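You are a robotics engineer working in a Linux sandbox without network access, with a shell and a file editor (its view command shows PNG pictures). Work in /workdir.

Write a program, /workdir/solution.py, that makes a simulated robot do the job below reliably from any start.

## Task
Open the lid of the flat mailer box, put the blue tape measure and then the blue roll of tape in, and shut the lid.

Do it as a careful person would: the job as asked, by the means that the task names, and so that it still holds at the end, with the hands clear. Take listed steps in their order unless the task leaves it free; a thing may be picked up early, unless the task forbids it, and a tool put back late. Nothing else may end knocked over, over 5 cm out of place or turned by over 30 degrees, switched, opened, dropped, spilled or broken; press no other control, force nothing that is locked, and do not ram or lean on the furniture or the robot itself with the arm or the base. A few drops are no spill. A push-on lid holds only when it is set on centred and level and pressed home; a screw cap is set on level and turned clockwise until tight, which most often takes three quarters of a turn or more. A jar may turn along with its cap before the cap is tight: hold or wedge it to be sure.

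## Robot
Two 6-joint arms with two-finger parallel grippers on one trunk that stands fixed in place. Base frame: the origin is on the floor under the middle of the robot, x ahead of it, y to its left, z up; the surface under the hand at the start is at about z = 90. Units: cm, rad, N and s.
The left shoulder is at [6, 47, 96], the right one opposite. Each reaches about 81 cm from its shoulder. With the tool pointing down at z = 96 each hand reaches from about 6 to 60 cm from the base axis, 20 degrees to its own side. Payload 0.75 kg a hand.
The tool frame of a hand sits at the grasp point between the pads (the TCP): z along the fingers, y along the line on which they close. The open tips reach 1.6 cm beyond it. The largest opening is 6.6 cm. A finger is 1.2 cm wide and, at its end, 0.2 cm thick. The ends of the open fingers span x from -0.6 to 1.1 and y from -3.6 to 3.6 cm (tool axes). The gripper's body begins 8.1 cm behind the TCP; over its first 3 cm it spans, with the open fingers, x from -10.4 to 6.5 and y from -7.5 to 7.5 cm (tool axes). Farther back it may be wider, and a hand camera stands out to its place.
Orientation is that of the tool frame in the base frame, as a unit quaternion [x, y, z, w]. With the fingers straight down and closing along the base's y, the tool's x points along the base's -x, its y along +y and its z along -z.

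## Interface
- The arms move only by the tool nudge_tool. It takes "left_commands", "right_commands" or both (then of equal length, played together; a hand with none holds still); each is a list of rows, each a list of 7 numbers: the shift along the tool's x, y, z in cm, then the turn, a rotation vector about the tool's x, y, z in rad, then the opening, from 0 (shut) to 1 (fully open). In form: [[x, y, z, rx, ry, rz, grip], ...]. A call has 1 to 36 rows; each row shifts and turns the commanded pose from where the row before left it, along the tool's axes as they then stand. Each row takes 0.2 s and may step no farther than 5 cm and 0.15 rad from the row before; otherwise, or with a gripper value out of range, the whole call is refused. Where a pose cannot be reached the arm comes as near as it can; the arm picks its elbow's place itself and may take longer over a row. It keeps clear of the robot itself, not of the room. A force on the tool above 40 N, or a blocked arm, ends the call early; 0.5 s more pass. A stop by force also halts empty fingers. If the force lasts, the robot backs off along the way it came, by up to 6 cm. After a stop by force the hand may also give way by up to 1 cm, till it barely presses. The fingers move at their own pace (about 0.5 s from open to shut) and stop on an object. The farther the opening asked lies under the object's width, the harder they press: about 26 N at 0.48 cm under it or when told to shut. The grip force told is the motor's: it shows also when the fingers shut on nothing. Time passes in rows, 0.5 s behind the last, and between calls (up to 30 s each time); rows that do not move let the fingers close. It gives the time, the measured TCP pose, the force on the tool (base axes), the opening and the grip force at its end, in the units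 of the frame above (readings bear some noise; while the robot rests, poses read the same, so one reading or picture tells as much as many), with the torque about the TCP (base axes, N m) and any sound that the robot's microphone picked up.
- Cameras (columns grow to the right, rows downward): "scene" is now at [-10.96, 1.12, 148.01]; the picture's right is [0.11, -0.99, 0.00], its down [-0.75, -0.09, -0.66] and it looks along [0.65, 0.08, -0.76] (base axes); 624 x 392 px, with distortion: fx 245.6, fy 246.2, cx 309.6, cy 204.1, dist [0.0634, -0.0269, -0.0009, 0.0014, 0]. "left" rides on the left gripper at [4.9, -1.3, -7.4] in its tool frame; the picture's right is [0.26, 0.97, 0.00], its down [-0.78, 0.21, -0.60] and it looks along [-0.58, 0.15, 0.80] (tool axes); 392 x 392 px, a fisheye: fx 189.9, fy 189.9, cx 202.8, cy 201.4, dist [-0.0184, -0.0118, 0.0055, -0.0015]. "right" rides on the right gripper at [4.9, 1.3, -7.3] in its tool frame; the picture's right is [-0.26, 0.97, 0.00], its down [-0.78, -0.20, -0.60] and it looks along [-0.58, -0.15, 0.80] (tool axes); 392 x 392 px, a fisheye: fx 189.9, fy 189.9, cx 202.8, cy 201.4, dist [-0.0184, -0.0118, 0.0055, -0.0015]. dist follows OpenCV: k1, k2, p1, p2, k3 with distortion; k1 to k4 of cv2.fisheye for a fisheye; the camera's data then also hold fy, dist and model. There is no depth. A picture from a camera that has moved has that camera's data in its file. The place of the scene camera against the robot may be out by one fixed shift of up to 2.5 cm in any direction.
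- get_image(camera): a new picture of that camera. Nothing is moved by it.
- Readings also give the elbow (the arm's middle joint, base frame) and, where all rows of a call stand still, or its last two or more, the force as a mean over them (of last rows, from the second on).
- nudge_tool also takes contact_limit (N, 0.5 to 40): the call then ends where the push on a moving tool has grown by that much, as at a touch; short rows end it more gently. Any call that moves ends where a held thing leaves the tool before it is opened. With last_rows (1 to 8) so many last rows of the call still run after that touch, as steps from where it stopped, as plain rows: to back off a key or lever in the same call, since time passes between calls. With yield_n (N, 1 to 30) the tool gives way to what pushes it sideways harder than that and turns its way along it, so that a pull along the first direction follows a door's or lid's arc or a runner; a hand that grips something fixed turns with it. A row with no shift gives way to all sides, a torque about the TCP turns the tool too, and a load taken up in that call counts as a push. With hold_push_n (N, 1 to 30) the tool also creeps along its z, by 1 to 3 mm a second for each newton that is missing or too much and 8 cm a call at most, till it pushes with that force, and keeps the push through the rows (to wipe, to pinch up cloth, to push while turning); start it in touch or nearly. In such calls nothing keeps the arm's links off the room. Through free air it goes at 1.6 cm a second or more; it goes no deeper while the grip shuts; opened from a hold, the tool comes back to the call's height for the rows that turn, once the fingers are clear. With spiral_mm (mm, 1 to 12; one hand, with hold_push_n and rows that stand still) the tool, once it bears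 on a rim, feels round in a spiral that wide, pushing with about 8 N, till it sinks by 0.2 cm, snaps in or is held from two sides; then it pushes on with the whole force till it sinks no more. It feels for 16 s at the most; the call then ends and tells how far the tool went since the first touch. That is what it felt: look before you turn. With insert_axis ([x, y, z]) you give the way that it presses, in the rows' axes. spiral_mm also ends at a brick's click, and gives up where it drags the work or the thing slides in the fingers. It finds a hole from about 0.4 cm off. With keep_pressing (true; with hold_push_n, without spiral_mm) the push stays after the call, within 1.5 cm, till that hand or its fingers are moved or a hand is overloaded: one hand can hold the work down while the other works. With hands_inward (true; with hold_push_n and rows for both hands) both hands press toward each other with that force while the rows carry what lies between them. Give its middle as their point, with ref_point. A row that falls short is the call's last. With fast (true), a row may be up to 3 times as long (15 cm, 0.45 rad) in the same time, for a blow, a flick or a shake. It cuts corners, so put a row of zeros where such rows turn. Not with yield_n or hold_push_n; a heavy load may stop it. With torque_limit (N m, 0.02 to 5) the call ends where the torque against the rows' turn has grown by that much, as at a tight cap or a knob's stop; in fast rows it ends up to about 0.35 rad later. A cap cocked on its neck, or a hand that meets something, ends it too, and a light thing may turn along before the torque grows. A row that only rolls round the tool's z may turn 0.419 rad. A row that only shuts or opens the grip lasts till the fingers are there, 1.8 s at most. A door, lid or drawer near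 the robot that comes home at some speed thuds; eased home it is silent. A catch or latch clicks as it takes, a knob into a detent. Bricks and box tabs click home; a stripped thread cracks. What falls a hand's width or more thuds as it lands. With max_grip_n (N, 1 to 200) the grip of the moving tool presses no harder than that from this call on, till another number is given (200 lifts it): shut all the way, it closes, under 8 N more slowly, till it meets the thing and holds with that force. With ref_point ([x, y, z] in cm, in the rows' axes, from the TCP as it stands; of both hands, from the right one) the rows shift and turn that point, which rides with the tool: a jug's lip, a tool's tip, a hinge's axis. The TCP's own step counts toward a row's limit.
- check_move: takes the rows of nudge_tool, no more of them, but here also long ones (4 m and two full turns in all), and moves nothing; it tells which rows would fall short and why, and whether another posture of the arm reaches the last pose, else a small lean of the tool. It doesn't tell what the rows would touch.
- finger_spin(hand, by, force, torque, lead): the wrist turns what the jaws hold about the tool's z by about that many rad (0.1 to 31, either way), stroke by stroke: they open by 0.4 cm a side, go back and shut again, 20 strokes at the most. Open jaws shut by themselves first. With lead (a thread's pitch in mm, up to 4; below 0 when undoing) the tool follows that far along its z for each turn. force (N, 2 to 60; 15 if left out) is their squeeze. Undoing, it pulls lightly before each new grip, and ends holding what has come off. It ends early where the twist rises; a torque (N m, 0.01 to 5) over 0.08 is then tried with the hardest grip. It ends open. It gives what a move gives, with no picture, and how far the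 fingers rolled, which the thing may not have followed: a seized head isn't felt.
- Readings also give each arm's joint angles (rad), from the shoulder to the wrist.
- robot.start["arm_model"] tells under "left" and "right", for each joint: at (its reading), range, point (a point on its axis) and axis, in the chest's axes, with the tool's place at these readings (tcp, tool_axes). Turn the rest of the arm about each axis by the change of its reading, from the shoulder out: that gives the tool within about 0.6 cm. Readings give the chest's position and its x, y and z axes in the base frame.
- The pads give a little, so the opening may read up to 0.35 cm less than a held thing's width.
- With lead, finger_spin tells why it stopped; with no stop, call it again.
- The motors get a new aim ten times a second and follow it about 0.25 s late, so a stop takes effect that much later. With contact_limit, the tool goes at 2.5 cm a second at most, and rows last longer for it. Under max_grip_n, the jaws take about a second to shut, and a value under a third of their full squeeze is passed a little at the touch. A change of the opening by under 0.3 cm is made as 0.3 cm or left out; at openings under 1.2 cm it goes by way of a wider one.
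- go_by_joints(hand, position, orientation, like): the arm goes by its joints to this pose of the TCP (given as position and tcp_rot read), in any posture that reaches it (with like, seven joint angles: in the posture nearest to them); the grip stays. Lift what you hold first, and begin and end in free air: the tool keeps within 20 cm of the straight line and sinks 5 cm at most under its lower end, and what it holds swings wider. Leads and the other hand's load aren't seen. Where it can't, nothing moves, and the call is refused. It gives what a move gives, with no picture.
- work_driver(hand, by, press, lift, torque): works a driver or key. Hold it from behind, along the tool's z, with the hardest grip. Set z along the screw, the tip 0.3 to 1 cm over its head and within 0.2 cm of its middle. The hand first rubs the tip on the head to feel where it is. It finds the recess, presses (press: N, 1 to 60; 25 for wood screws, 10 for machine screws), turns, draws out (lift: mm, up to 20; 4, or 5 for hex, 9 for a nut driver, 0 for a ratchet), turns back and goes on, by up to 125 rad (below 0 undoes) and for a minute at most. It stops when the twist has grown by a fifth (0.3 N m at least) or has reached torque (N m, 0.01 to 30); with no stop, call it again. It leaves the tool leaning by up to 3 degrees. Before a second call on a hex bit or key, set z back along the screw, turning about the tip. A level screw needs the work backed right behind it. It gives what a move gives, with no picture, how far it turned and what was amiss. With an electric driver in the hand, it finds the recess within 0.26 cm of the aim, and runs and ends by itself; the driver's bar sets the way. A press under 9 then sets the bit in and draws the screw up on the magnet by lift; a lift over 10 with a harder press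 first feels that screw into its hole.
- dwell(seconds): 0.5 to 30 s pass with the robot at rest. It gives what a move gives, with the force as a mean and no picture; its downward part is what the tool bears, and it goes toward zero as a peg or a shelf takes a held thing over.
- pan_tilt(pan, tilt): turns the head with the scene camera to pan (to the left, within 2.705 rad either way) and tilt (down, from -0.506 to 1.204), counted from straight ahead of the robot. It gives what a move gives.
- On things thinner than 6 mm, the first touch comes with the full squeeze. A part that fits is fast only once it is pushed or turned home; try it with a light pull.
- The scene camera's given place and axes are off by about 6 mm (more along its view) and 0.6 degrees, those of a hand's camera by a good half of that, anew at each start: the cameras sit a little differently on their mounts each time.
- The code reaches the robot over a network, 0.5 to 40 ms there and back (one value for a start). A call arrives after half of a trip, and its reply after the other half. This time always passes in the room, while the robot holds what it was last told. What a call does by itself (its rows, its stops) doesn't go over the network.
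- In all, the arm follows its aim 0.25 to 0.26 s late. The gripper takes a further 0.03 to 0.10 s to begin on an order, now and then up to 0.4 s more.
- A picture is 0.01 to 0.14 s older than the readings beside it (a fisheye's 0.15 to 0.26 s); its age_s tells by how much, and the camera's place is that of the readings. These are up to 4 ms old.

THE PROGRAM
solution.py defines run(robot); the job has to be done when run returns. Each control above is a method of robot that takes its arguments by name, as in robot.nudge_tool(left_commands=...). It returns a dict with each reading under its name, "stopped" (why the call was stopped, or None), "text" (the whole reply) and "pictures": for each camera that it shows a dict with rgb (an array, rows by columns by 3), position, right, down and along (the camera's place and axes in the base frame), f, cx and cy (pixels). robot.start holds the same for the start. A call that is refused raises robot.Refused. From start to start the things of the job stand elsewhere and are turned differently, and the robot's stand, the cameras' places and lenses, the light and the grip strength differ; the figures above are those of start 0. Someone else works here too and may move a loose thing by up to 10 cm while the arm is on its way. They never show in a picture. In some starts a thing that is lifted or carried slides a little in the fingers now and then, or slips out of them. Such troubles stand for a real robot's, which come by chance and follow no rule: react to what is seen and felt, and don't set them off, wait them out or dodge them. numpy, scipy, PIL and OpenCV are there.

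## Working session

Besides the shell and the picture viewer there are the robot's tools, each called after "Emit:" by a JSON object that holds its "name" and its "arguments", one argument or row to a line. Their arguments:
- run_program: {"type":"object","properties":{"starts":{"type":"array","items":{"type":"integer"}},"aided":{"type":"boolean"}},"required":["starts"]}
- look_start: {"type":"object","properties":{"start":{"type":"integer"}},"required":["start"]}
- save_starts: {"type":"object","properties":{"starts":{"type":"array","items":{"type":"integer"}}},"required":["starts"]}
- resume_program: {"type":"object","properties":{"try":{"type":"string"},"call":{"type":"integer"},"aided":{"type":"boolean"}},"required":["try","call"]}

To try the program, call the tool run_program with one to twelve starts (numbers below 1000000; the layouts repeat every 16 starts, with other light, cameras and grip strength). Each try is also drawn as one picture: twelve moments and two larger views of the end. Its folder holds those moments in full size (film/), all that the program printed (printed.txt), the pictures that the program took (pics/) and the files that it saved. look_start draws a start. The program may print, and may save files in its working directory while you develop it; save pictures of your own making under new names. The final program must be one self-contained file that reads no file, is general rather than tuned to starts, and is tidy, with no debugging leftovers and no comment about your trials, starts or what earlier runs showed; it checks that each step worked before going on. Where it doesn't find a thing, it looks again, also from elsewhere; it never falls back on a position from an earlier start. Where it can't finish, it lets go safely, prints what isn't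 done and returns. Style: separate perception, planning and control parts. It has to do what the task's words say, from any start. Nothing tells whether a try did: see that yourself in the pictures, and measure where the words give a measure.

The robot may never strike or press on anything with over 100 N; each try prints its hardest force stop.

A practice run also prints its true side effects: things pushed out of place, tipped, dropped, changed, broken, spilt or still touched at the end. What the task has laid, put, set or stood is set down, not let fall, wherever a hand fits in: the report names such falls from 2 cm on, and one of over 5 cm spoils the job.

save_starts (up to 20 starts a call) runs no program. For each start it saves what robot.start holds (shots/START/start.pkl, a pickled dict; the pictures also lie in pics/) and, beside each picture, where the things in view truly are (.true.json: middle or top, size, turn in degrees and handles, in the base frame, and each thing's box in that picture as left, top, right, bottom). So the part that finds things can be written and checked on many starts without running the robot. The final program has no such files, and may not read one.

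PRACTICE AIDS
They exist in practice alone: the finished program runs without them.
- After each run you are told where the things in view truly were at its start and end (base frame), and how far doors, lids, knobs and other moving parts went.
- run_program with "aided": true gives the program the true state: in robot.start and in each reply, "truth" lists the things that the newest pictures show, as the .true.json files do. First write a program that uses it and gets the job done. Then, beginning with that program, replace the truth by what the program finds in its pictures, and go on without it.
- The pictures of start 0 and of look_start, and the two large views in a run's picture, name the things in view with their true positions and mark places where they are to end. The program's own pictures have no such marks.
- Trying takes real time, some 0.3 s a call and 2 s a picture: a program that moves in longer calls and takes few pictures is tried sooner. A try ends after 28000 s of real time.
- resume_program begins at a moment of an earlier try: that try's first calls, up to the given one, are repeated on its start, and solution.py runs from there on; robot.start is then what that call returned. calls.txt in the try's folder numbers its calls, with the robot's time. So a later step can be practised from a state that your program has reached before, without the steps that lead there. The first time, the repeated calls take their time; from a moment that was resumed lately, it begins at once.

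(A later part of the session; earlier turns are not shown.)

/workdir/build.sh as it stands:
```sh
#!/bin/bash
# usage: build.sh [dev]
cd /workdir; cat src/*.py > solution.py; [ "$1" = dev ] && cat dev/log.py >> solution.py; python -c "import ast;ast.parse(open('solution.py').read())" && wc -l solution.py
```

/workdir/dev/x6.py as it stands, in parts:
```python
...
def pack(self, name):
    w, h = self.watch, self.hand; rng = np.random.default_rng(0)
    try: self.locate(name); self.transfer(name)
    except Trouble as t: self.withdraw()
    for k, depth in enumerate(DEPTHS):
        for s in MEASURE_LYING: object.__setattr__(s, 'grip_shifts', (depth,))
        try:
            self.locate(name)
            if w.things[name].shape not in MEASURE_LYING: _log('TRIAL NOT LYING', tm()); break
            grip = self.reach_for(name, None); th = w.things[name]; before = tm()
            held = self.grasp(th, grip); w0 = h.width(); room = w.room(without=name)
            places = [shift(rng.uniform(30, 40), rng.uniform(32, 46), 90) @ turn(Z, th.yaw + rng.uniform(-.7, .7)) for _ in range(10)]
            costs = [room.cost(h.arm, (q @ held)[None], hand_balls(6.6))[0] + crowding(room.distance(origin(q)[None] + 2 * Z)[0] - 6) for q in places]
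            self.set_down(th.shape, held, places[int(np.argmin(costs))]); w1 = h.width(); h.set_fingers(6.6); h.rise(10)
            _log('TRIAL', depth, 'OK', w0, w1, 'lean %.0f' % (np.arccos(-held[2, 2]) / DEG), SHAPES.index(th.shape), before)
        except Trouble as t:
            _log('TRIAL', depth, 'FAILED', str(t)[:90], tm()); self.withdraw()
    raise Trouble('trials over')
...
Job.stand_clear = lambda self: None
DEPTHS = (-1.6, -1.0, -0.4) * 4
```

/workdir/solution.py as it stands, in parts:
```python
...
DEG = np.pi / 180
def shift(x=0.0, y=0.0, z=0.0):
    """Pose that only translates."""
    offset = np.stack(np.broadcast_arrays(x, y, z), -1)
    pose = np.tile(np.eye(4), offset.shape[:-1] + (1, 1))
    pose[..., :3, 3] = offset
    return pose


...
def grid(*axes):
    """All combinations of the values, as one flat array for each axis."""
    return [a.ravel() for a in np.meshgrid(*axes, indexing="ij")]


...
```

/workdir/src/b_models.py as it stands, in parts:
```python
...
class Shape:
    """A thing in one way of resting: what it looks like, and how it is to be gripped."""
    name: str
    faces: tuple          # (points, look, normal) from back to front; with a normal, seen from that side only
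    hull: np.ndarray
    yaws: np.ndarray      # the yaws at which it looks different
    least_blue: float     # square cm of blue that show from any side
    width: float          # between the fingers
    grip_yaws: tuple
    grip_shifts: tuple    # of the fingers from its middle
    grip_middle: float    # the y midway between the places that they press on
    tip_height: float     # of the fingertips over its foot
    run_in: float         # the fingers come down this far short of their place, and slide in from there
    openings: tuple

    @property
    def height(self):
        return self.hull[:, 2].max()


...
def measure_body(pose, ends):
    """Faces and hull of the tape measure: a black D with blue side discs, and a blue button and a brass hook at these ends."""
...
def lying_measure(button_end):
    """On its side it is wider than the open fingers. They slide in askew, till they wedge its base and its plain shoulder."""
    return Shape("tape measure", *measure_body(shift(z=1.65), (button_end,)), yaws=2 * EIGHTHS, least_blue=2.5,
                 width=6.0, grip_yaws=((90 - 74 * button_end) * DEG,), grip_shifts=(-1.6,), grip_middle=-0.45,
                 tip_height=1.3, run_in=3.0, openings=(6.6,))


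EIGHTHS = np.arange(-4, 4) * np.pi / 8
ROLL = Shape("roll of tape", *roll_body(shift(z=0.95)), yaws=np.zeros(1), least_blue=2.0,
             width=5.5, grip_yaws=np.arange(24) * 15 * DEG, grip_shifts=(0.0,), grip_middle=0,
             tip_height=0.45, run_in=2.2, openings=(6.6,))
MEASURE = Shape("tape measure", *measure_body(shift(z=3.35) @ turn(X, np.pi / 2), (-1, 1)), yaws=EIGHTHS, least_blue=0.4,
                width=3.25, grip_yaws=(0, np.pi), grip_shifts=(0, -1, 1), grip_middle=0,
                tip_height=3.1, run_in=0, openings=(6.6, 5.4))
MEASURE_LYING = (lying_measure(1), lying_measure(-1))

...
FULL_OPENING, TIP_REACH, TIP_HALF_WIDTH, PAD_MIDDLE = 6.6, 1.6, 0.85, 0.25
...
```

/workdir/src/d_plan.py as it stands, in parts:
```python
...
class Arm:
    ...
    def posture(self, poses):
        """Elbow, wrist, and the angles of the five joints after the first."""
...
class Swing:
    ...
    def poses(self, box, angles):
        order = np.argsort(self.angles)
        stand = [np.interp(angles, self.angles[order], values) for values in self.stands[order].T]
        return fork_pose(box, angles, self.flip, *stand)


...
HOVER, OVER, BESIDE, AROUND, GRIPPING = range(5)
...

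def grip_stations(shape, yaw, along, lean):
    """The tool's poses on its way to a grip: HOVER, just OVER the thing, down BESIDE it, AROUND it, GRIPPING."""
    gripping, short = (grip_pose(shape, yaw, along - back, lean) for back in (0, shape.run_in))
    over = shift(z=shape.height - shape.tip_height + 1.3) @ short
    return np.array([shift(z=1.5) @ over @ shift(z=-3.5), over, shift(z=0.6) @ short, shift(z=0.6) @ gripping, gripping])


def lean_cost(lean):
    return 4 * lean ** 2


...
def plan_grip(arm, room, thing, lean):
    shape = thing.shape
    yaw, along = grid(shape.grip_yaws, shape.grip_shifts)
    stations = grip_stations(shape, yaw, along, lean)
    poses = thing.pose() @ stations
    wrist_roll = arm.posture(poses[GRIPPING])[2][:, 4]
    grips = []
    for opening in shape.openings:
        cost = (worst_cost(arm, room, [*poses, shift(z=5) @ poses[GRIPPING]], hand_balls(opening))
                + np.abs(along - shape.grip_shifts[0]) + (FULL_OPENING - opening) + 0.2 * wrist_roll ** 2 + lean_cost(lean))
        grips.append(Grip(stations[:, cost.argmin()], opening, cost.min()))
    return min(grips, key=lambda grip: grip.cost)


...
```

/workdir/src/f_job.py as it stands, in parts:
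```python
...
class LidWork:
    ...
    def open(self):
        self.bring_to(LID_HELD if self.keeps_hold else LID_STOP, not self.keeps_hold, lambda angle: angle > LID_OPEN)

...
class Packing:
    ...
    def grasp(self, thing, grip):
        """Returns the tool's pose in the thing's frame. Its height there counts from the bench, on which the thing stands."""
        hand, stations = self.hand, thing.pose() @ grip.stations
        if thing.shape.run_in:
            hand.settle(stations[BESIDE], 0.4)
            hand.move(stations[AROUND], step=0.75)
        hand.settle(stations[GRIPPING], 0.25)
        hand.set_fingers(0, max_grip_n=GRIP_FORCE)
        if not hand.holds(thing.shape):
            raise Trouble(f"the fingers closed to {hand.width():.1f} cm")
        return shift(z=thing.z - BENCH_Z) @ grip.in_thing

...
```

Emit:
{"name": "run_program", "arguments": {
  "starts": [97,103,105],
  "aided": true
}}

```text
start 97: the program ran to its end; ended at 855 s after 385 calls; force stops 0; side effects: none; picture: runs/050_start97/film.png
truly, at the start (base frame, cm): white-lined mailer box lid middle [42.8, -4.5, 99.0], turned to -0.0 degrees (shut 0.0, open 150.0); tape measure middle [33.9, 31.7, 93.3], turned 115.0 degrees; white-lined mailer box middle [42.8, -4.5, 94.4], turned 87.0 degrees; insulating tape roll middle [43.9, 31.7, 90.9], turned -40.0 degrees; staple gun lever middle [54.8, 35.6, 103.2], turned to -0.0 degrees (shut 0.0, open 22.0); cable reel fourth socket flap middle [56.8, 64.4, 106.4], turned to 0.0 degrees (shut 0.0, open 95.0); cable reel first socket flap middle [60.4, 60.3, 109.6], turned to 0.0 degrees (shut 0.0, open 95.0); tape gun middle [42.6, -69.9, 93.3], turned -86.0 degrees; staple gun middle [54.5, 33.6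, 96.1], turned -99.0 degrees; tape gun tape roll middle [49.8, -63.8, 92.8], turned to 0.1 degrees (shut 0.0, open 360.0); white-lined mailer box end flap middle [32.4, 19.4, 94.6], turned to 43.0 degrees (shut 0.0, open 120.0); cable reel third socket flap middle [58.8, 62.0, 100.9], turned to -0.0 degrees (shut 0.0, open 95.0); cable reel second socket flap middle [62.5, 58.0, 104.1], turned to -0.0 degrees (shut 0.0, open 95.0); tape gun pressure roller middle [47.0, -75.3, 93.6], turned to -0.0 degrees (shut 0.0, open 360.0); tape gun middle [63.8, -48.6, 93.3], turned -112.0 degrees; staple gun magazine slider middle [52.9, 23.4, 91.6], slid to 0.0 (shut 0.0, open 9.0)
truly, at the end (base frame, cm): white-lined mailer box lid middle [17.2, -1.9, 106.2], turned to 150.0 degrees (shut 0.0, open 150.0); tape measure middle [36.1, 44.3, 91.6], turned 42.0 degrees; white-lined mailer box middle [44.1, -4.8, 94.4], turned 84.0 degrees; insulating tape roll middle [43.9, 31.7, 90.9], turned -40.0 degrees; staple gun lever middle [54.8, 35.6, 103.2], turned to -0.0 degrees (shut 0.0, open 22.0); staple gun middle [54.5, 33.6, 96.1], turned -99.0 degrees; white-lined mailer box end flap middle [35.0, 19.6, 94.6], turned to 43.0 degrees (shut 0.0, open 120.0); staple gun magazine slider middle [52.9, 23.4, 91.6], slid to 0.0 (shut 0.0, open 9.0); cable reel fourth socket flap middle [56.8, 64.4, 106.4], turned to 0.0 degrees (shut 0.0, open 95.0); cable reel second socket flap middle [62.5, 58.0, 104.1], turned to -0.0 degrees (shut 0.0, open 95.0); marker cap middle [42.8, -86.0, 91.0], turned -84.0 degrees; cable reel first socket flap middle [60.4, 60.3, 109.6], turned to 0.0 degrees (shut 0.0, open 95.0); sachet middle [42.8, -94.5, 90.8]; tape gun middle [42.6, -69.9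, 93.3], turned -86.0 degrees; tape gun pressure roller middle [47.0, -75.3, 93.6], turned to -0.0 degrees (shut 0.0, open 360.0); sachet middle [36.4, -111.4, 90.8]
truly, parts that move: white-lined mailer box lid turns from 0 (shut) to 150 (open) degrees: -0 at the start, -0 to 150 on the way, 150 at the end; staple gun lever turns from 0 (shut) to 22 (open) degrees: -0 at the start, -0 to -0 on the way, -0 at the end; cable reel fourth socket flap turns from 0 (shut) to 95 (open) degrees: 0 at the start, 0 to 0 on the way, 0 at the end; cable reel first socket flap turns from 0 (shut) to 95 (open) degrees: 0 at the start, 0 to 0 on the way, 0 at the end; tape gun tape roll turns from 0 (shut) to 360 (open) degrees: 0.1 at the start, 0.1 to 0.1 on the way, 0.1 at the end; white-lined mailer box end flap turns from 0 (shut) to 120 (open) degrees: 43 at the start, 43 to 43 on the way, 43 at the end; cable reel third socket flap turns from 0 (shut) to 95 (open) degrees: -0 at the start, -0 to -0 on the way, -0 at the end; cable reel second socket flap turns from 0 (shut) to 95 (open) degrees: -0 at the start, -0 to -0 on the way, -0 at the end
solution.py:1725: RuntimeWarning: invalid value encountered in arccos
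  _log('TRIAL', depth, 'OK', w0, w1, 'lean %.0f' % (np.arccos(-held[2, 2]) / DEG), SHAPES.index(th.shape), before)
Stopped, as trials over. Not done: put the tape measure in, put the roll of tape in, shut the lid.

start 103: the program ran to its end; ended at 699 s after 250 calls; force stops 0; side effects: none; picture: runs/050_start103/film.png
truly, at the start (base frame, cm): white-lined mailer box lid middle [39.8, -11.1, 99.0], turned to -0.0 degrees (shut 0.0, open 150.0); tape measure middle [38.6, 37.4, 93.3], turned 111.0 degrees; white-lined mailer box middle [39.8, -11.1, 94.4], turned -90.0 degrees; insulating tape roll middle [46.0, 19.0, 90.9], turned -172.0 degrees; cable reel fourth socket flap middle [56.8, 59.4, 106.4], turned to 0.0 degrees (shut 0.0, open 95.0); cable reel first socket flap middle [60.4, 55.3, 109.6], turned to 0.0 degrees (shut 0.0, open 95.0); staple gun lever middle [54.8, 30.6, 103.2], turned to -0.0 degrees (shut 0.0, open 22.0); white-lined mailer box end flap middle [51.6, -34.3, 94.6], turned to 43.0 degrees (shut 0.0, open 120.0); cable reel third socket flap middle [58.8, 57.0, 100.9], turned to -0.0 degrees (shut 0.0, open 95.0); cable reel second socket flap middle [62.5, 53.0, 104.1], turned to -0.0 degrees (shut 0.0, open 95.0); staple gun middle [54.5, 28.6, 96.1], turned -99.0 degrees; tape gun middle [42.6, -74.9, 93.3], turned -86.0 degrees; tape gun tape roll middle [49.8, -68.8, 92.8], turned to 0.1 degrees (shut 0.0, open 360.0); order box long front flap middle [60.4, -25.0, 104.6], turned to 108.0 degrees (shut 0.0, open 190.0); cable reel drum middle [65.4, 61.3, 105.2], turned to 0.0 degrees (shut 0.0, open 360.0); tape gun middle [63.8, -53.6, 93.3], turned -112.0 degrees
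truly, at the end (base frame, cm): white-lined mailer box lid middle [57.5, -10.9, 113.1], turned to 103.2 degrees (shut 0.0, open 150.0); tape measure middle [40.1, 46.0, 91.6], turned -20.0 degrees; white-lined mailer box middle [39.7, -11.1, 94.4], turned -90.0 degrees; insulating tape roll middle [46.0, 19.0, 90.9], turned -172.0 degrees; order box long front flap middle [60.4, -25.0, 104.6], turned to 108.0 degrees (shut 0.0, open 190.0); cable reel fourth socket flap middle [56.8, 59.4, 106.4], turned to 0.0 degrees (shut 0.0, open 95.0); cable reel third socket flap middle [58.8, 57.0, 100.9], turned to -0.0 degrees (shut 0.0, open 95.0); order box short right flap middle [70.0, -37.7, 104.2], turned to 102.0 degrees (shut 0.0, open 190.0); cable reel first socket flap middle [60.4, 55.3, 109.6], turned to 0.0 degrees (shut 0.0, open 95.0); cable reel second socket flap middle [62.5, 53.0, 104.1], turned to -0.0 degrees (shut 0.0, open 95.0); staple gun lever middle [54.8, 30.6, 103.2], turned to -0.0 degrees (shut 0.0, open 22.0); order box long back flap middle [79.6, -25.0, 104.6], turned to 108.0 degrees (shut 0.0, open 190.0); order box short left flap middle [70.0, -12.3, 104.2], turned to 102.0 degrees (shut 0.0, open 190.0); staple gun middle [54.5, 28.6, 96.1], turned -99.0 degrees; cable reel drum middle [65.4, 61.3, 105.2], turned to 0.0 degrees (shut 0.0, open 360.0); order box middle [70.0, -25.0, 95.3], turned -90.0 degrees
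truly, parts that move: white-lined mailer box lid turns from 0 (shut) to 150 (open) degrees: -0 at the start, -0 to 103.2 on the way, 103.2 at the end; cable reel fourth socket flap turns from 0 (shut) to 95 (open) degrees: 0 at the start, 0 to 0 on the way, 0 at the end; cable reel first socket flap turns from 0 (shut) to 95 (open) degrees: 0 at the start, 0 to 0 on the way, 0 at the end; staple gun lever turns from 0 (shut) to 22 (open) degrees: -0 at the start, -0 to -0 on the way, -0 at the end; white-lined mailer box end flap turns from 0 (shut) to 120 (open) degrees: 43 at the start, 43 to 43 on the way, 43 at the end; cable reel third socket flap turns from 0 (shut) to 95 (open) degrees: -0 at the start, -0 to -0 on the way, -0 at the end; cable reel second socket flap turns from 0 (shut) to 95 (open) degrees: -0 at the start, -0 to -0 on the way, -0 at the end; tape gun tape roll turns from 0 (shut) to 360 (open) degrees: 0.1 at the start, 0.1 to 0.1 on the way, 0.1 at the end
Stopped, as trials over. Not done: put the tape measure in, put the roll of tape in, shut the lid.

start 105: the program ran to its end; ended at 445 s after 195 calls; force stops 0; side effects: none; picture: runs/050_start105/film.png
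truly, at the start (base frame, cm): white-lined mailer box lid middle [42.3, -16.0, 99.0], turned to -0.0 degrees (shut 0.0, open 150.0); tape measure middle [31.4, 27.3, 93.3], turned 10.0 degrees; white-lined mailer box middle [42.3, -16.0, 94.4], turned 85.0 degrees; insulating tape roll middle [30.2, 19.9, 90.9], turned 92.0 degrees; cable reel fourth socket flap middle [56.8, 59.4, 106.4], turned to 0.0 degrees (shut 0.0, open 95.0); cable reel first socket flap middle [60.4, 55.3, 109.6], turned to 0.0 degrees (shut 0.0, open 95.0); staple gun lever middle [54.8, 30.6, 103.2], turned to -0.0 degrees (shut 0.0, open 22.0); cable reel third socket flap middle [58.8, 57.0, 100.9], turned to -0.0 degrees (shut 0.0, open 95.0); cable reel second socket flap middle [62.5, 53.0, 104.1], turned to -0.0 degrees (shut 0.0, open 95.0); staple gun middle [54.5, 28.6, 96.1], turned -99.0 degrees; tape gun middle [42.6, -74.9, 93.3], turned -86.0 degrees; tape gun tape roll middle [49.8, -68.8, 92.8], turned to 0.1 degrees (shut 0.0, open 360.0); order box long front flap middle [60.4, -25.0, 104.6], turned to 108.0 degrees (shut 0.0, open 190.0); cable reel drum middle [65.4, 61.3, 105.2], turned to 0.0 degrees (shut 0.0, open 360.0); tape gun middle [63.8, -53.6, 93.3], turned -112.0 degrees; order box short right flap middle [70.0, -37.7, 104.2], turned to 102.0 degrees (shut 0.0, open 190.0)
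truly, at the end (base frame, cm): white-lined mailer box lid middle [17.1, -12.0, 106.2], turned to 150.0 degrees (shut 0.0, open 150.0); tape measure middle [35.5, 34.1, 91.6], turned -25.0 degrees; white-lined mailer box middle [43.9, -16.2, 94.4], turned 81.0 degrees; insulating tape roll middle [30.2, 19.9, 90.9], turned 92.0 degrees; cable reel fourth socket flap middle [56.8, 59.4, 106.4], turned to 0.0 degrees (shut 0.0, open 95.0); marker cap middle [42.8, -91.0, 91.0], turned -84.0 degrees; tape gun middle [42.6, -74.9, 93.3], turned -86.0 degrees; cable reel first socket flap middle [60.4, 55.3, 109.6], turned to 0.0 degrees (shut 0.0, open 95.0); staple gun lever middle [54.8, 30.6, 103.2], turned to -0.0 degrees (shut 0.0, open 22.0); cable reel third socket flap middle [58.8, 57.0, 100.9], turned to -0.0 degrees (shut 0.0, open 95.0); tape gun pressure roller middle [47.0, -80.3, 93.6], turned to -0.0 degrees (shut 0.0, open 360.0); cable reel second socket flap middle [62.5, 53.0, 104.1], turned to -0.0 degrees (shut 0.0, open 95.0); staple gun middle [54.5, 28.6, 96.1], turned -99.0 degrees; marker pen middle [48.2, -90.4, 90.8], turned -84.0 degrees; sachet middle [36.4, -116.4, 90.8]; cable reel drum middle [65.4, 61.3, 105.2], turned to 0.0 degrees (shut 0.0, open 360.0)
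truly, parts that move: white-lined mailer box lid turns from 0 (shut) to 150 (open) degrees: -0 at the start, -0 to 150 on the way, 150 at the end; cable reel fourth socket flap turns from 0 (shut) to 95 (open) degrees: 0 at the start, 0 to 0 on the way, 0 at the end; cable reel first socket flap turns from 0 (shut) to 95 (open) degrees: 0 at the start, 0 to 0 on the way, 0 at the end; staple gun lever turns from 0 (shut) to 22 (open) degrees: -0 at the start, -0 to -0 on the way, -0 at the end; cable reel third socket flap turns from 0 (shut) to 95 (open) degrees: -0 at the start, -0 to -0 on the way, -0 at the end; cable reel second socket flap turns from 0 (shut) to 95 (open) degrees: -0 at the start, -0 to -0 on the way, -0 at the end; tape gun tape roll turns from 0 (shut) to 360 (open) degrees: 0.1 at the start, 0.1 to 0.1 on the way, 0.1 at the end; order box long front flap turns from 0 (shut) to 190 (open) degrees: 108 at the start, 108 to 108 on the way, 108 at the end
Stopped, as trials over. Not done: put the tape measure in, put the roll of tape in, shut the lid.
```

```bash
cd /workdir; for s in 97 103 105; do echo == $s; grep TRIAL runs/050_start$s/log.txt | sed 's/the left hand was stopped: stopped in//; s/(left hand): //; s/TRIAL //; s/tilt.*//' | cut -c1-125; done
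```

```text
== 97
-1.6 OK 6.36 5.98 lean nan 3 [36.3, 33.1, 91.6] yaw 118.0 
-1.0 OK 6.55 6.52 lean 10 3 [31.2, 44.2, 91.6] yaw 125.0 
-0.4 OK 6.54 6.52 lean 10 3 [31.8, 44.5, 91.6] yaw 93.0 
-1.6 OK 6.37 6.37 lean 10 3 [31.5, 45.8, 91.6] yaw 83.0 
-1.0 OK 6.43 6.4 lean 10 3 [39.1, 45.6, 91.6] yaw 44.0 
-0.4 OK 6.54 6.52 lean 10 3 [33.0, 40.9, 91.6] yaw 53.0 
-1.6 OK 6.31 6.3 lean 10 3 [30.9, 37.5, 91.6] yaw 23.0 
-1.0 OK 6.49 6.49 lean 10 3 [34.0, 44.7, 91.6] yaw 31.0 
-0.4 OK 6.55 6.55 lean 10 3 [32.3, 37.3, 91.6] yaw 1.0 
-1.6 OK 6.37 6.37 lean 10 3 [32.6, 46.1, 91.6] yaw 28.0 
-1.0 FAILED the tape measure cannot be reached and brought into the box [38.2, 44.1, 91.6] yaw 2.0 
-0.4 OK 6.55 6.53 lean 10 3 [38.2, 44.1, 91.6] yaw 2.0 
== 103
-1.6 OK 6.06 6.06 lean 10 3 [36.2, 36.9, 91.6] yaw 113.0 
-1.0 OK 6.41 6.38 lean 10 3 [36.4, 36.5, 91.6] yaw 79.0 
-0.4 OK 6.53 6.53 lean 10 3 [37.4, 38.3, 91.6] yaw 52.0 
-1.6 OK 6.29 6.26 lean 10 3 [34.8, 35.3, 91.6] yaw 19.0 
-1.0 FAILED the tape measure cannot be reached and brought into the box [40.1, 46.0, 91.6] yaw -20.0 
-0.4 FAILED the tape measure cannot be reached and brought into the box [40.1, 46.0, 91.6] yaw -20.0 
-1.6 FAILED the tape measure cannot be reached and brought into the box [40.1, 46.0, 91.6] yaw -20.0 
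-1.0 FAILED the tape measure cannot be reached and brought into the box [40.1, 46.0, 91.6] yaw -20.0 
-0.4 FAILED the tape measure cannot be reached and brought into the box [40.1, 46.0, 91.6] yaw -20.0 
-1.6 FAILED the tape measure cannot be reached and brought into the box [40.1, 46.0, 91.6] yaw -20.0 
-1.0 FAILED the tape measure cannot be reached and brought into the box [40.1, 46.0, 91.6] yaw -20.0 
-0.4 FAILED the tape measure cannot be reached and brought into the box [40.1, 46.0, 91.6] yaw -20.0 
== 105
-1.6 FAILED  row 5 the held thing left the tool; the [31.9, 30.2, 91.6] yaw -2.0 
-1.0 OK 6.42 6.42 lean 28 1 [31.9, 30.2, 91.6] yaw -2.0 
-0.4 OK 6.51 6.51 lean 28 1 [35.4, 44.5, 91.6] yaw 28.0 
-1.6 FAILED  row 5 the held thing left the tool; the [35.5, 34.1, 91.6] yaw -25.0 
-1.0 FAILED the tape measure cannot be reached and brought into the box [35.5, 34.1, 91.6] yaw -25.0 
-0.4 FAILED the tape measure cannot be reached and brought into the box [35.5, 34.1, 91.6] yaw -25.0 
-1.6 FAILED the tape measure cannot be reached and brought into the box [35.5, 34.1, 91.6] yaw -25.0 
-1.0 FAILED the tape measure cannot be reached and brought into the box [35.5, 34.1, 91.6] yaw -25.0 
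-0.4 FAILED the tape measure cannot be reached and brought into the box [35.5, 34.1, 91.6] yaw -25.0 
-1.6 FAILED the tape measure cannot be reached and brought into the box [35.5, 34.1, 91.6] yaw -25.0 
-1.0 FAILED the tape measure cannot be reached and brought into the box [35.5, 34.1, 91.6] yaw -25.0 
-0.4 FAILED the tape measure cannot be reached and brought into the box [35.5, 34.1, 91.6] yaw -25.0 
```

```bash
cd /workdir && python - <<'E'
def sub(f, pairs):
    s=open(f).read()
    for a,b in pairs:
        assert s.count(a)==1,(f,a,s.count(a))
        s=s.replace(a,b)
    open(f,'w').write(s)
sub('src/b_models.py',[
("""    grip_yaws: tuple
    grip_shifts: tuple    # of the fingers from its middle
""","""    grips: tuple          # yaws, shifts of the fingers from its middle, and run-ins: how far short of there they come down
"""),
("""    run_in: float         # the fingers come down this far short of their place, and slide in from there
""",""),
("""    return Shape("tape measure", *measure_body(shift(z=1.65), (button_end,)), yaws=2 * EIGHTHS, least_blue=2.5,
                 width=6.0, grip_yaws=((90 - 74 * button_end) * DEG,), grip_shifts=(-1.6,), grip_middle=-0.45,
                 tip_height=1.3, run_in=3.0, openings=(6.6,))
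""","""    yaw, facing = (90 - 74 * button_end) * DEG, np.array([1, -1])
    return Shape("tape measure", *measure_body(shift(z=1.65), (button_end,)), yaws=2 * EIGHTHS, least_blue=2.5,
                 width=6.3, grips=(yaw + np.arccos(facing), -0.5 * facing, 3.7 * facing), grip_middle=-0.45,
                 tip_height=1.3, openings=(6.6,))
"""),
("""             width=5.5, grip_yaws=np.arange(24) * 15 * DEG, grip_shifts=(0.0,), grip_middle=0,
             tip_height=0.45, run_in=2.2, openings=(6.6,))
""","""             width=5.5, grips=grid(np.arange(24) * 15 * DEG, 0.0, 2.2), grip_middle=0, tip_height=0.45, openings=(6.6,))
"""),
("""                width=3.25, grip_yaws=(0, np.pi), grip_shifts=(0, -1, 1), grip_middle=0,
                tip_height=3.1, run_in=0, openings=(6.6, 5.4))
""","""                width=3.25, grips=grid((0, np.pi), (0, -1, 1), 0.0), grip_middle=0, tip_height=3.1, openings=(6.6, 5.4))
""")])
sub('src/d_plan.py',[
("def grip_stations(shape, yaw, along, lean):","def grip_stations(shape, yaw, along, run_in, lean):"),
("for back in (0, shape.run_in))","for back in (0, run_in))"),
("""    shape = thing.shape
    yaw, along = grid(shape.grip_yaws, shape.grip_shifts)
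    stations = grip_stations(shape, yaw, along, lean)
""","""    \"\"\"The best grip with this lean. Sliding in backwards is second best: leaning fingers then meet the thing too soon.\"\"\"
    shape = thing.shape
    _, along, run_in = shape.grips
    stations = grip_stations(shape, *shape.grips, lean)
"""),
("""    wrist_roll = arm.posture(poses[GRIPPING])[2][:, 4]
""","""    wrist_roll = arm.posture(poses[GRIPPING])[2][:, 4]
    grip_cost = np.abs(along) + 0.2 * wrist_roll ** 2 + lean_cost(lean) + (run_in < 0) * (5 + 100 * lean ** 2)
"""),
("""                + np.abs(along - shape.grip_shifts[0]) + (FULL_OPENING - opening) + 0.2 * wrist_roll ** 2 + lean_cost(lean))
""","""                + grip_cost + FULL_OPENING - opening)
""")])
sub('src/f_job.py',[("        if thing.shape.run_in:\n","        if not np.allclose(stations[BESIDE], stations[AROUND]):\n")])
sub('dev/x6.py',[("object.__setattr__(s, 'grip_shifts', (depth,))","object.__setattr__(s, 'grips', (s.grips[0], depth * np.array([1, -1]), (4.2 + depth) * np.array([1, -1])))"),
("'lean %.0f' % (np.arccos(-held[2, 2]) / DEG)","'lean %.0f' % (np.arccos(min(-held[2, 2], 1)) / DEG), 'run-in %.1f' % (np.linalg.inv(grip.stations[BESIDE]) @ grip.stations[AROUND])[0, 3]"),
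("DEPTHS = (-1.6, -1.0, -0.4) * 4","""DEPTHS = (-0.5, 0.1) * 5
_pg = plan_grip
def plan_grip(arm, room, thing, lean):
    if thing.shape in MEASURE_LYING:
        g = _pg(arm, room, replace(thing, shape=replace(thing.shape, grips=[a[1:] for a in thing.shape.grips])), lean)
        h = _pg(arm, room, thing, lean); h.cost += 30
        return min(g, h, key=lambda k: k.cost)
    return _pg(arm, room, thing, lean)""")])
E
./build.sh dev && cat dev/mishap.py dev/x6.py >> solution.py
```

```text
1685 solution.py
```

Emit:
{"name": "run_program", "arguments": {
  "starts": [97,105],
  "aided": true
}}

```text
start 97: the program ran to its end; ended at 730 s after 346 calls; force stops 0; side effects: none; picture: runs/051_start97/film.png
truly, at the start (base frame, cm): white-lined mailer box lid middle [42.8, -4.5, 99.0], turned to -0.0 degrees (shut 0.0, open 150.0); tape measure middle [33.9, 31.7, 93.3], turned 115.0 degrees; white-lined mailer box middle [42.8, -4.5, 94.4], turned 87.0 degrees; insulating tape roll middle [43.9, 31.7, 90.9], turned -40.0 degrees; staple gun lever middle [54.8, 35.6, 103.2], turned to -0.0 degrees (shut 0.0, open 22.0); cable reel fourth socket flap middle [56.8, 64.4, 106.4], turned to 0.0 degrees (shut 0.0, open 95.0); cable reel first socket flap middle [60.4, 60.3, 109.6], turned to 0.0 degrees (shut 0.0, open 95.0); tape gun middle [42.6, -69.9, 93.3], turned -86.0 degrees; staple gun middle [54.5, 33.6, 96.1], turned -99.0 degrees; tape gun tape roll middle [49.8, -63.8, 92.8], turned to 0.1 degrees (shut 0.0, open 360.0); white-lined mailer box end flap middle [32.4, 19.4, 94.6], turned to 43.0 degrees (shut 0.0, open 120.0); cable reel third socket flap middle [58.8, 62.0, 100.9], turned to -0.0 degrees (shut 0.0, open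 95.0); cable reel second socket flap middle [62.5, 58.0, 104.1], turned to -0.0 degrees (shut 0.0, open 95.0); tape gun pressure roller middle [47.0, -75.3, 93.6], turned to -0.0 degrees (shut 0.0, open 360.0); tape gun middle [63.8, -48.6, 93.3], turned -112.0 degrees; staple gun magazine slider middle [52.9, 23.4, 91.6], slid to 0.0 (shut 0.0, open 9.0)
truly, at the end (base frame, cm): white-lined mailer box lid middle [16.7, -2.3, 106.2], turned to 150.0 degrees (shut 0.0, open 150.0); tape measure middle [30.1, 44.7, 91.6], turned -142.0 degrees; white-lined mailer box middle [43.7, -4.7, 94.4], turned 85.0 degrees; insulating tape roll middle [43.9, 31.7, 90.9], turned -40.0 degrees; staple gun lever middle [54.8, 35.6, 103.2], turned to -0.0 degrees (shut 0.0, open 22.0); staple gun middle [54.5, 33.6, 96.1], turned -99.0 degrees; white-lined mailer box end flap middle [34.2, 19.5, 94.6], turned to 43.0 degrees (shut 0.0, open 120.0); staple gun magazine slider middle [52.9, 23.4, 91.6], slid to 0.0 (shut 0.0, open 9.0); marker cap middle [42.8, -86.0, 91.0], turned -84.0 degrees; cable reel third socket flap middle [58.8, 62.0, 100.9], turned to -0.0 degrees (shut 0.0, open 95.0); cable reel fourth socket flap middle [56.8, 64.4, 106.4], turned to 0.0 degrees (shut 0.0, open 95.0); sachet middle [42.8, -94.5, 90.8]; cable reel second socket flap middle [62.5, 58.0, 104.1], turned to -0.0 degrees (shut 0.0, open 95.0); cable reel first socket flap middle [60.4, 60.3, 109.6], turned to 0.0 degrees (shut 0.0, open 95.0); tape gun middle [42.6, -69.9, 93.3], turned -86.0 degrees; tape gun pressure roller middle [47.0, -75.3, 93.6], turned to -0.0 degrees (shut 0.0, open 360.0)
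truly, parts that move: white-lined mailer box lid turns from 0 (shut) to 150 (open) degrees: -0 at the start, -0 to 150 on the way, 150 at the end; staple gun lever turns from 0 (shut) to 22 (open) degrees: -0 at the start, -0 to -0 on the way, -0 at the end; cable reel fourth socket flap turns from 0 (shut) to 95 (open) degrees: 0 at the start, 0 to 0 on the way, 0 at the end; cable reel first socket flap turns from 0 (shut) to 95 (open) degrees: 0 at the start, 0 to 0 on the way, 0 at the end; tape gun tape roll turns from 0 (shut) to 360 (open) degrees: 0.1 at the start, 0.1 to 0.1 on the way, 0.1 at the end; white-lined mailer box end flap turns from 0 (shut) to 120 (open) degrees: 43 at the start, 43 to 43 on the way, 43 at the end; cable reel third socket flap turns from 0 (shut) to 95 (open) degrees: -0 at the start, -0 to -0 on the way, -0 at the end; cable reel second socket flap turns from 0 (shut) to 95 (open) degrees: -0 at the start, -0 to -0 on the way, -0 at the end
Stopped, as trials over. Not done: put the tape measure in, put the roll of tape in, shut the lid.

start 105: the program ran to its end; ended at 750 s after 333 calls; force stops 0; side effects: none; picture: runs/051_start105/film.png
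truly, at the start (base frame, cm): white-lined mailer box lid middle [42.3, -16.0, 99.0], turned to -0.0 degrees (shut 0.0, open 150.0); tape measure middle [31.4, 27.3, 93.3], turned 10.0 degrees; white-lined mailer box middle [42.3, -16.0, 94.4], turned 85.0 degrees; insulating tape roll middle [30.2, 19.9, 90.9], turned 92.0 degrees; cable reel fourth socket flap middle [56.8, 59.4, 106.4], turned to 0.0 degrees (shut 0.0, open 95.0); cable reel first socket flap middle [60.4, 55.3, 109.6], turned to 0.0 degrees (shut 0.0, open 95.0); staple gun lever middle [54.8, 30.6, 103.2], turned to -0.0 degrees (shut 0.0, open 22.0); cable reel third socket flap middle [58.8, 57.0, 100.9], turned to -0.0 degrees (shut 0.0, open 95.0); cable reel second socket flap middle [62.5, 53.0, 104.1], turned to -0.0 degrees (shut 0.0, open 95.0); staple gun middle [54.5, 28.6, 96.1], turned -99.0 degrees; tape gun middle [42.6, -74.9, 93.3], turned -86.0 degrees; tape gun tape roll middle [49.8, -68.8, 92.8], turned to 0.1 degrees (shut 0.0, open 360.0); order box long front flap middle [60.4, -25.0, 104.6], turned to 108.0 degrees (shut 0.0, open 190.0); cable reel drum middle [65.4, 61.3, 105.2], turned to 0.0 degrees (shut 0.0, open 360.0); tape gun middle [63.8, -53.6, 93.3], turned -112.0 degrees; order box short right flap middle [70.0, -37.7, 104.2], turned to 102.0 degrees (shut 0.0, open 190.0)
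truly, at the end (base frame, cm): white-lined mailer box lid middle [17.0, -12.2, 106.2], turned to 150.0 degrees (shut 0.0, open 150.0); tape measure middle [36.5, 44.6, 91.6], turned 111.0 degrees; white-lined mailer box middle [43.8, -16.4, 94.4], turned 81.0 degrees; insulating tape roll middle [30.2, 19.9, 90.9], turned 92.0 degrees; staple gun lever middle [54.8, 30.6, 103.2], turned to -0.0 degrees (shut 0.0, open 22.0); staple gun middle [54.5, 28.6, 96.1], turned -99.0 degrees; cable reel third socket flap middle [58.8, 57.0, 100.9], turned to -0.0 degrees (shut 0.0, open 95.0); cable reel fourth socket flap middle [56.8, 59.4, 106.4], turned to 0.0 degrees (shut 0.0, open 95.0); cable reel second socket flap middle [62.5, 53.0, 104.1], turned to -0.0 degrees (shut 0.0, open 95.0); cable reel first socket flap middle [60.4, 55.3, 109.6], turned to 0.0 degrees (shut 0.0, open 95.0); staple gun magazine slider middle [52.9, 18.4, 91.6], slid to 0.0 (shut 0.0, open 9.0); marker cap middle [42.8, -91.0, 91.0], turned -84.0 degrees; tape gun middle [42.6, -74.9, 93.3], turned -86.0 degrees; cable reel drum middle [65.4, 61.3, 105.2], turned to 0.0 degrees (shut 0.0, open 360.0); tape gun pressure roller middle [47.0, -80.3, 93.6], turned to -0.0 degrees (shut 0.0, open 360.0); white-lined mailer box end flap middle [35.9, 8.4, 94.6], turned to 43.0 degrees (shut 0.0, open 120.0)
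truly, parts that move: white-lined mailer box lid turns from 0 (shut) to 150 (open) degrees: -0 at the start, -0 to 150 on the way, 150 at the end; cable reel fourth socket flap turns from 0 (shut) to 95 (open) degrees: 0 at the start, 0 to 0 on the way, 0 at the end; cable reel first socket flap turns from 0 (shut) to 95 (open) degrees: 0 at the start, 0 to 0 on the way, 0 at the end; staple gun lever turns from 0 (shut) to 22 (open) degrees: -0 at the start, -0 to -0 on the way, -0 at the end; cable reel third socket flap turns from 0 (shut) to 95 (open) degrees: -0 at the start, -0 to -0 on the way, -0 at the end; cable reel second socket flap turns from 0 (shut) to 95 (open) degrees: -0 at the start, -0 to -0 on the way, -0 at the end; tape gun tape roll turns from 0 (shut) to 360 (open) degrees: 0.1 at the start, 0.1 to 0.1 on the way, 0.1 at the end; order box long front flap turns from 0 (shut) to 190 (open) degrees: 108 at the start, 108 to 108 on the way, 108 at the end
Stopped, as trials over. Not done: put the tape measure in, put the roll of tape in, shut the lid.
```

```bash
cd /workdir; for s in 97 105; do echo == $s; grep TRIAL runs/051_start$s/log.txt | sed 's/the left hand was stopped: stopped in//; s/(left hand): //; s/TRIAL //; s/tilt.*//' | cut -c1-125; done
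```

```text
== 97
-0.5 FAILED  row 3 the held thing left the tool; the [34.7, 37.5, 91.6] yaw 135.0 
0.1 OK 6.19 5.99 lean 20 run-in 4.0 3 [43.8, 40.9, 91.6] yaw 135.0 
-0.5 FAILED the fingers closed to 4.8 cm [30.3, 45.4, 91.6] yaw -173.0 
0.1 FAILED the tape measure is no longer in the fingers [29.7, 45.7, 91.6] yaw -175.0 
-0.5 FAILED  row 5 the held thing left the tool; the [27.2, 45.2, 91.6] yaw -164.0 
0.1 OK 6.53 6.26 lean 0 run-in 4.3 3 [27.2, 45.2, 91.6] yaw -164.0 
-0.5 FAILED the tape measure is no longer in the fingers [27.4, 38.0, 91.6] yaw -172.0 
0.1 OK 6.44 5.51 lean 0 run-in 4.3 3 [27.2, 38.2, 91.6] yaw -171.0 
-0.5 FAILED the tape measure is no longer in the fingers [28.8, 38.4, 91.6] yaw -173.0 
0.1 OK 6.55 5.86 lean 0 run-in 4.3 3 [28.7, 38.5, 91.6] yaw -172.0 
== 105
-0.5 OK 6.54 6.54 lean 20 run-in 3.5 1 [30.6, 30.6, 91.6] yaw 10.0 
0.1 OK 6.54 6.57 lean 20 run-in 4.0 1 [39.4, 32.8, 91.6] yaw 31.0 
-0.5 OK 6.54 6.54 lean 20 run-in 3.5 1 [35.2, 45.9, 91.6] yaw 67.0 
0.1 OK 6.54 6.54 lean 20 run-in 4.0 1 [34.7, 35.4, 91.6] yaw 37.0 
-0.5 OK 6.57 6.51 lean 20 run-in 3.5 1 [38.7, 47.1, 91.6] yaw 78.0 
0.1 OK 6.54 6.57 lean 20 run-in 4.0 1 [32.9, 38.9, 91.6] yaw 117.0 
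-0.5 OK 6.54 6.51 lean 20 run-in 3.5 1 [30.0, 38.6, 91.6] yaw 81.0 
0.1 OK 6.54 6.54 lean 20 run-in 4.0 1 [39.2, 36.7, 91.6] yaw 47.0 
-0.5 OK 6.54 6.54 lean 20 run-in 3.5 1 [38.2, 34.3, 91.6] yaw 42.0 
0.1 OK 6.54 6.54 lean 20 run-in 4.0 1 [32.1, 46.2, 91.6] yaw 68.0 
```

```bash
cd /workdir && python - <<'E'
def sub(f, pairs):
    s=open(f).read()
    for a,b in pairs:
        assert s.count(a)==1,(f,a,s.count(a))
        s=s.replace(a,b)
    open(f,'w').write(s)
sub('src/b_models.py',[("""    yaw, facing = (90 - 74 * button_end) * DEG, np.array([1, -1])
""","""    forwards = np.array([(90 - 74 * button_end) * DEG, -0.4, 3.8])
    backwards = np.array([forwards[0] + np.pi, -0.1, -4.3])
"""),
("""width=6.3, grips=(yaw + np.arccos(facing), -0.5 * facing, 3.7 * facing), grip_middle=-0.45,
                 tip_height=1.3, openings=(6.6,))""","""width=6.3, grips=np.column_stack([forwards, backwards]), grip_middle=-0.45, tip_height=1.3, openings=(6.6,))""")])
sub('src/d_plan.py',[("(run_in < 0) * (5 + 100 * lean ** 2)","(run_in < 0) * (15 + 30 * lean ** 2)"),
("Sliding in backwards is second best: leaning fingers then meet the thing too soon.","Fingers that slide in backwards hold less surely, the more so if they lean.")])
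E
./build.sh; awk 'length>130{print FILENAME": "FNR": "length}' solution.py; python -m pyflakes solution.py 2>&1 | head; python - <<'E'
import ast,re
s=open('/workdir/solution.py').read(); t=ast.parse(s)
names=set()
for n in ast.walk(t):
    if isinstance(n,(ast.FunctionDef,ast.ClassDef)): names.add(n.name)
    elif isinstance(n,ast.Name) and isinstance(n.ctx,ast.Store): names.add(n.id)
    elif isinstance(n,ast.Attribute) and isinstance(n.ctx,ast.Store): names.add(n.attr)
print([n for n in names if len(re.findall(r'\b'+n+r'\b',s))<2])
E
sed -n '1,/^class Sighting/p' src/c_see.py
```

```text
1624 solution.py
python3.13: No module named pyflakes
[]
# ======================================================================================
# Perception
# ======================================================================================

def colour_axes(rgb):
    """Tint (green to purple), coolness and brightness of each pixel, on a log scale."""
    red, green, blue = np.moveaxis(np.log(cv2.GaussianBlur(rgb.astype(np.float32), (0, 0), 0.5) + 4), -1, 0)
    return np.stack([red + 0.5 * blue - 1.5 * green, blue - red, red], -1)


def wood_colour(rgb):
    """The colour of the bench as this camera shows it: of what is warm and light, the part less red than card."""
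    colours = colour_axes(cv2.blur(rgb, (3, 3)))
    tint, cool, light = np.moveaxis(colours, -1, 0)
    wood = (cool < -0.45) & (cool > -1.3) & (rgb[..., 0] < 246)
    if wood.sum() < 1500:
        return np.array([0.04, -0.7, np.percentile(light, 85)])
    wood &= light >= np.percentile(light[wood], 65)
    return np.median(colours[wood & (tint < np.percentile(tint[wood], 15) + 0.08)], 0)


def classify(rgb, wood, close):
    """How well each pixel suits each look; below 0 it does not. Colours are judged against that of the wood.

    From close by, blue stands apart from black; from afar they run together.
    """
    tint, cool, light = np.moveaxis(colour_axes(rgb) - wood, -1, 0)
    light = np.exp(light)
    is_blue = ramp(cool, 0.7, 1.15) * ramp(tint, -0.1, -0.02) * ramp(light, 0.05, 0.09)
    is_dark = np.maximum(np.minimum(ramp(cool, 0.05, 0.4), ramp(light, 0.85, 0.4)), ramp(light, 0.3, 0.2))
    is_white = ramp(cool, 0.25, 0.5) * ramp(light, 0.3, 0.5) * ramp(cool, 1.1, 0.9)
    is_brown = ramp(tint, 0.03, 0.085) * ramp(tint, 0.4, 0.3) * ramp(cool, 0.14, 0.02) * ramp(light, 0.22, 0.37)
    is_wood = ramp(cool, 0.38, 0.28) * ramp(np.abs(tint), 0.3, 0.2) * ramp(light, 0.3, 0.45)
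    looks = {BROWN: is_brown, WHITE: is_white, WOOD: is_wood, DARK: is_dark, BLUE: is_blue, HOLE: 1 - is_blue,
             BRASS: ramp(cool, 0.45, 0.25) * ramp(light, 0.58, 0.45) * ramp(light, 0.13, 0.21),
             BLACK_PART: is_dark - 1.5 * is_blue if close else is_dark,
             BLUE_PART: 0.5 * is_dark + 2 * is_blue - 0.1 if close else is_dark + is_blue - 0.3}
    return np.array([2 * looks[look] - 1 if look else 0 * light for look in range(len(looks) + 1)], np.float32)


class View:
    """A picture with its camera, and the evidence in it for each look."""

    def __init__(self, picture, wood, offset=(0, 0, 0)):
        self.lens = picture
        self.eye = np.array(picture["position"]) + offset
        self.axes = np.column_stack([picture["right"], picture["down"], picture["along"]])
        self.on_hand = picture["model"] == "fisheye"
        self.evidence = classify(picture["rgb"], wood, close=self.on_hand)
        self.clear = np.ones(self.evidence.shape[1:], np.uint8)
        if self.on_hand:
            rows, columns = np.indices(self.clear.shape)
            self.clear[np.hypot(columns - picture["cx"], rows - picture["cy"]) > 0.49 * len(rows)] = 0

    def project(self, points):
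        local = (points - self.eye) @ self.axes
        k = self.lens["dist"]
        if self.on_hand:
            off_axis = np.maximum(length(local[..., :2]), 1e-9)
            angle = np.arctan2(off_axis, local[..., 2])
            square = np.minimum(angle, 1.4) ** 2
            bent = angle * (1 + square * (k[0] + square * (k[1] + square * (k[2] + square * k[3]))))
            flat = local[..., :2] * (bent / off_axis)[..., None]
        else:
            flat = local[..., :2] / np.maximum(local[..., 2:], 1e-3)
            square = np.minimum(dot(flat, flat), 2.5)[..., None]
            flat = flat * (1 + square * (k[0] + square * k[1]))
        return flat * (self.lens["f"], self.lens["fy"]) + (self.lens["cx"], self.lens["cy"])

    def scale(self, points):
        """Pixels to a cm at these points."""
        return self.lens["f"] / length(points - self.eye)

    def hide(self, balls):
        """Leaves out the pixels behind balls (x, y, z, radius)."""
        for pixel, radius in zip(self.project(balls[:, :3]), balls[:, 3] * self.scale(balls[:, :3])):
            cv2.circle(self.clear, tuple(np.clip(pixel, -9999, 9999).astype(int).tolist()), int(1.15 * radius) + 2, 0, -1)

    def paint(self, canvas, patches, corner=0, zoom=1.0):
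        for points, look in patches:
            pixels = np.clip((self.project(points) - corner) * zoom, -9999, 9999)
            cv2.fillConvexPoly(canvas, cv2.convexHull(np.round(16 * pixels).astype(np.int32)), int(look), shift=4)
        return canvas

    def outline(self, solids, margin):
        """Mask of the pixels within margin (pixels) of these solids."""
        canvas = np.zeros_like(self.clear)
        for solid in solids:
            self.paint(canvas, [(points, 1) for points, _ in solid.patches(self.eye)])
        return ndimage.binary_dilation(canvas, iterations=margin)

    def cover(self, solids, margin=1):
        """Leaves out the pixels of these solids."""
        self.clear[self.outline(solids, margin)] = 0

    def sample(self, image, points):
        """The image's values where the points show; 0 outside of it."""
        pixels = self.project(points)
        return ndimage.map_coordinates(image.astype(np.float32), [pixels[..., 1], pixels[..., 0]], order=1)


class Window:
    """The part of a view round a point, in which drawn models are compared with the evidence."""

    def __init__(self, view, middle, radius, size, edge_width):
        self.view = view
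        scale = 1.2 * view.scale(middle)
        self.corner = view.project(middle) - radius * scale
        self.zoom = size / (2 * radius * scale)
        warp = np.column_stack([np.eye(2), -self.corner]) * self.zoom
        self.clear = cv2.warpAffine(view.clear.astype(np.float32), warp, (size, size))
        self.evidence = np.array([cv2.warpAffine(layer, warp, (size, size)) for layer in view.evidence]) * self.clear

        def blurred(image):
            return cv2.GaussianBlur(image, (0, 0), edge_width * scale * self.zoom)

        surround = np.array([blurred(layer) for layer in self.evidence]) / (blurred(self.clear) + 0.02)
        self.contrast = self.evidence - 0.8 * surround * self.clear
        self.index = np.arange(size * size)
        self.pixel_area = (1.2 / (scale * self.zoom)) ** 2

    def draw(self, solid):
        canvas = np.zeros(self.clear.shape, np.uint8)
        return self.view.paint(canvas, solid.patches(self.view.eye), self.corner, self.zoom).ravel()

    def score(self, solid):
        """How well the solid's patches stand out from what is round them, in square cm."""
        return self.pixel_area * self.contrast.reshape(-1, len(self.index))[self.draw(solid), self.index].sum()

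    def agreement(self, solid):
        """The mean evidence on the solid's patches, and the part of them that is in sight."""
        looks = self.draw(solid)
        in_sight = self.clear.ravel()[looks > 0].sum()
        total = self.evidence.reshape(-1, len(self.index))[looks, self.index].sum()
        return total / (in_sight + 1), in_sight / (np.count_nonzero(looks) + 1)


def climb(score, steps, evaluations=200):
    """The change, made of up to five times each row of steps, that gives the highest score."""
    def loss(counts):
        return -score(counts @ steps) if np.abs(counts).max() <= 5 else 1e9

    steps, best = np.asarray(steps, float), np.zeros(len(steps))
    for size in (1.0, -0.4):
        simplex = np.vstack([best, best + size * np.eye(len(steps))])
        best = optimize.minimize(loss, best, method="Nelder-Mead", options=dict(
            initial_simplex=simplex, xatol=0.02, fatol=np.inf, maxfev=evaluations // 2)).x
    return best @ steps


def peaks(values, spacing, least, count):
    """Flat indices of the highest local maxima."""
    found = np.flatnonzero((values == ndimage.maximum_filter(values, spacing)) & (values > least))
    return found[np.argsort(-values.ravel()[found])][:count]


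def bench_cells(height):
    """Points at this height over the work area, one to a cm, as rows of equal x."""
    return np.stack(np.meshgrid(np.arange(10.0, 81), np.arange(-75.0, 76), BENCH_Z + height, indexing="ij"), -1)


# ---- the box ----

def box_window(view, box, size=300):
    return Window(view, origin(box.pose()) + 10 * Z, 46, size, 2.5)


def refine_box(window, box, free_height=False):
    """Fits the box's place, and its height or else the lid's angle."""
    steps = [(1, 0, 0, 0, 0), (0, 1, 0, 0, 0), (0, 0, 0, 2 * DEG, 0)]
    steps.append((*1.5 * unit(origin(box.pose()) - window.view.eye), 0, 0) if free_height else (0, 0, 0, 0, 3 * DEG))

    def changed(change):
        x, y, z, heading, lid = change + (box.x, box.y, box.z, box.heading, box.lid)
        return Box(x, y, heading, np.clip(lid, 0, LID_STOP), z)

    return changed(climb(lambda change: window.score(changed(change)), steps))


def best_box_nearby(window, box, offsets, headings):
    return max((replace(box, x=box.x + dx, y=box.y + dy, heading=box.heading + change)
                for dx, dy, change in zip(*grid(offsets, offsets, headings))), key=window.score)


def find_shut_box(view):
    """The shut box, or None. Its height is fitted too, as that tells how far off the camera's place is."""
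    cells = bench_cells(WALL_HEIGHT / 2)[:, :, 0]
    brown = ndimage.uniform_filter(view.sample(view.evidence[BROWN] * view.clear, cells), (35, 45))
    found = []
    for x, y, _ in cells.reshape(-1, 3)[peaks(brown, 15, 0.1, 2)]:
        guess = Box(x - 3, y, 0)
        guess = best_box_nearby(box_window(view, guess, 110), guess, np.arange(-9, 10, 3), np.arange(-30, 31, 7.5) * DEG)
        window = box_window(view, guess)
        guess = refine_box(window, guess, free_height=True)
        box = max((refine_box(window, replace(guess, heading=guess.heading + half_turn), free_height=True)
                   for half_turn in (0, np.pi)), key=window.score)
        if window.agreement(box)[0] > 0.5 and abs(box.z - BENCH_Z) < 5:
            found.append((window.score(box), box))
    return max(found, key=lambda entry: entry[0])[1] if found else None


def track_box(view, box):
    """The box and its lid as they are now, or None. It may have been pushed or moved."""
    coarse, fine = box_window(view, box, 110), box_window(view, box)

    def with_best_lid(guess):
        return max((replace(guess, lid=angle) for angle in np.linspace(0, LID_STOP, 38)), key=coarse.score)

    moved = best_box_nearby(coarse, box, np.arange(-10, 11, 2.5), np.array([-15, 0, 15]) * DEG)
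    box = max((refine_box(fine, with_best_lid(guess)) for guess in (box, moved)), key=fine.score)
    return box if fine.agreement(box)[0] > 0.25 else None


def camera_error(view, tool, opening):
    """How far, in the level, the fingertips seem to lie from where they are; None if they do not show."""
    window = Window(view, origin(tool), 11, 180, 0.7)

    def tips(offset):
        return Fingertips(shift(*offset) @ tool, opening)

    offsets = np.column_stack(grid(np.arange(-5, 5, 0.4), np.arange(-5, 5, 0.4)))
    guess = max(offsets, key=lambda offset: window.agreement(tips(offset))[0])
    error = guess + climb(lambda change: window.score(tips(guess + change)), 0.2 * np.eye(2), 80)
    return np.append(error, 0) if window.agreement(tips(error))[0] > 0.35 else None


# ---- the things ----

@dataclass
class Sighting:
```

```bash
cd /workdir && rm -rf src_v6 && cp -r src src_v6 && ./build.sh && cp solution.py dev/plain_052.py && md5sum solution.py
```

```text
1624 solution.py
52059b08a6fdae3da533259d36798426  solution.py
```

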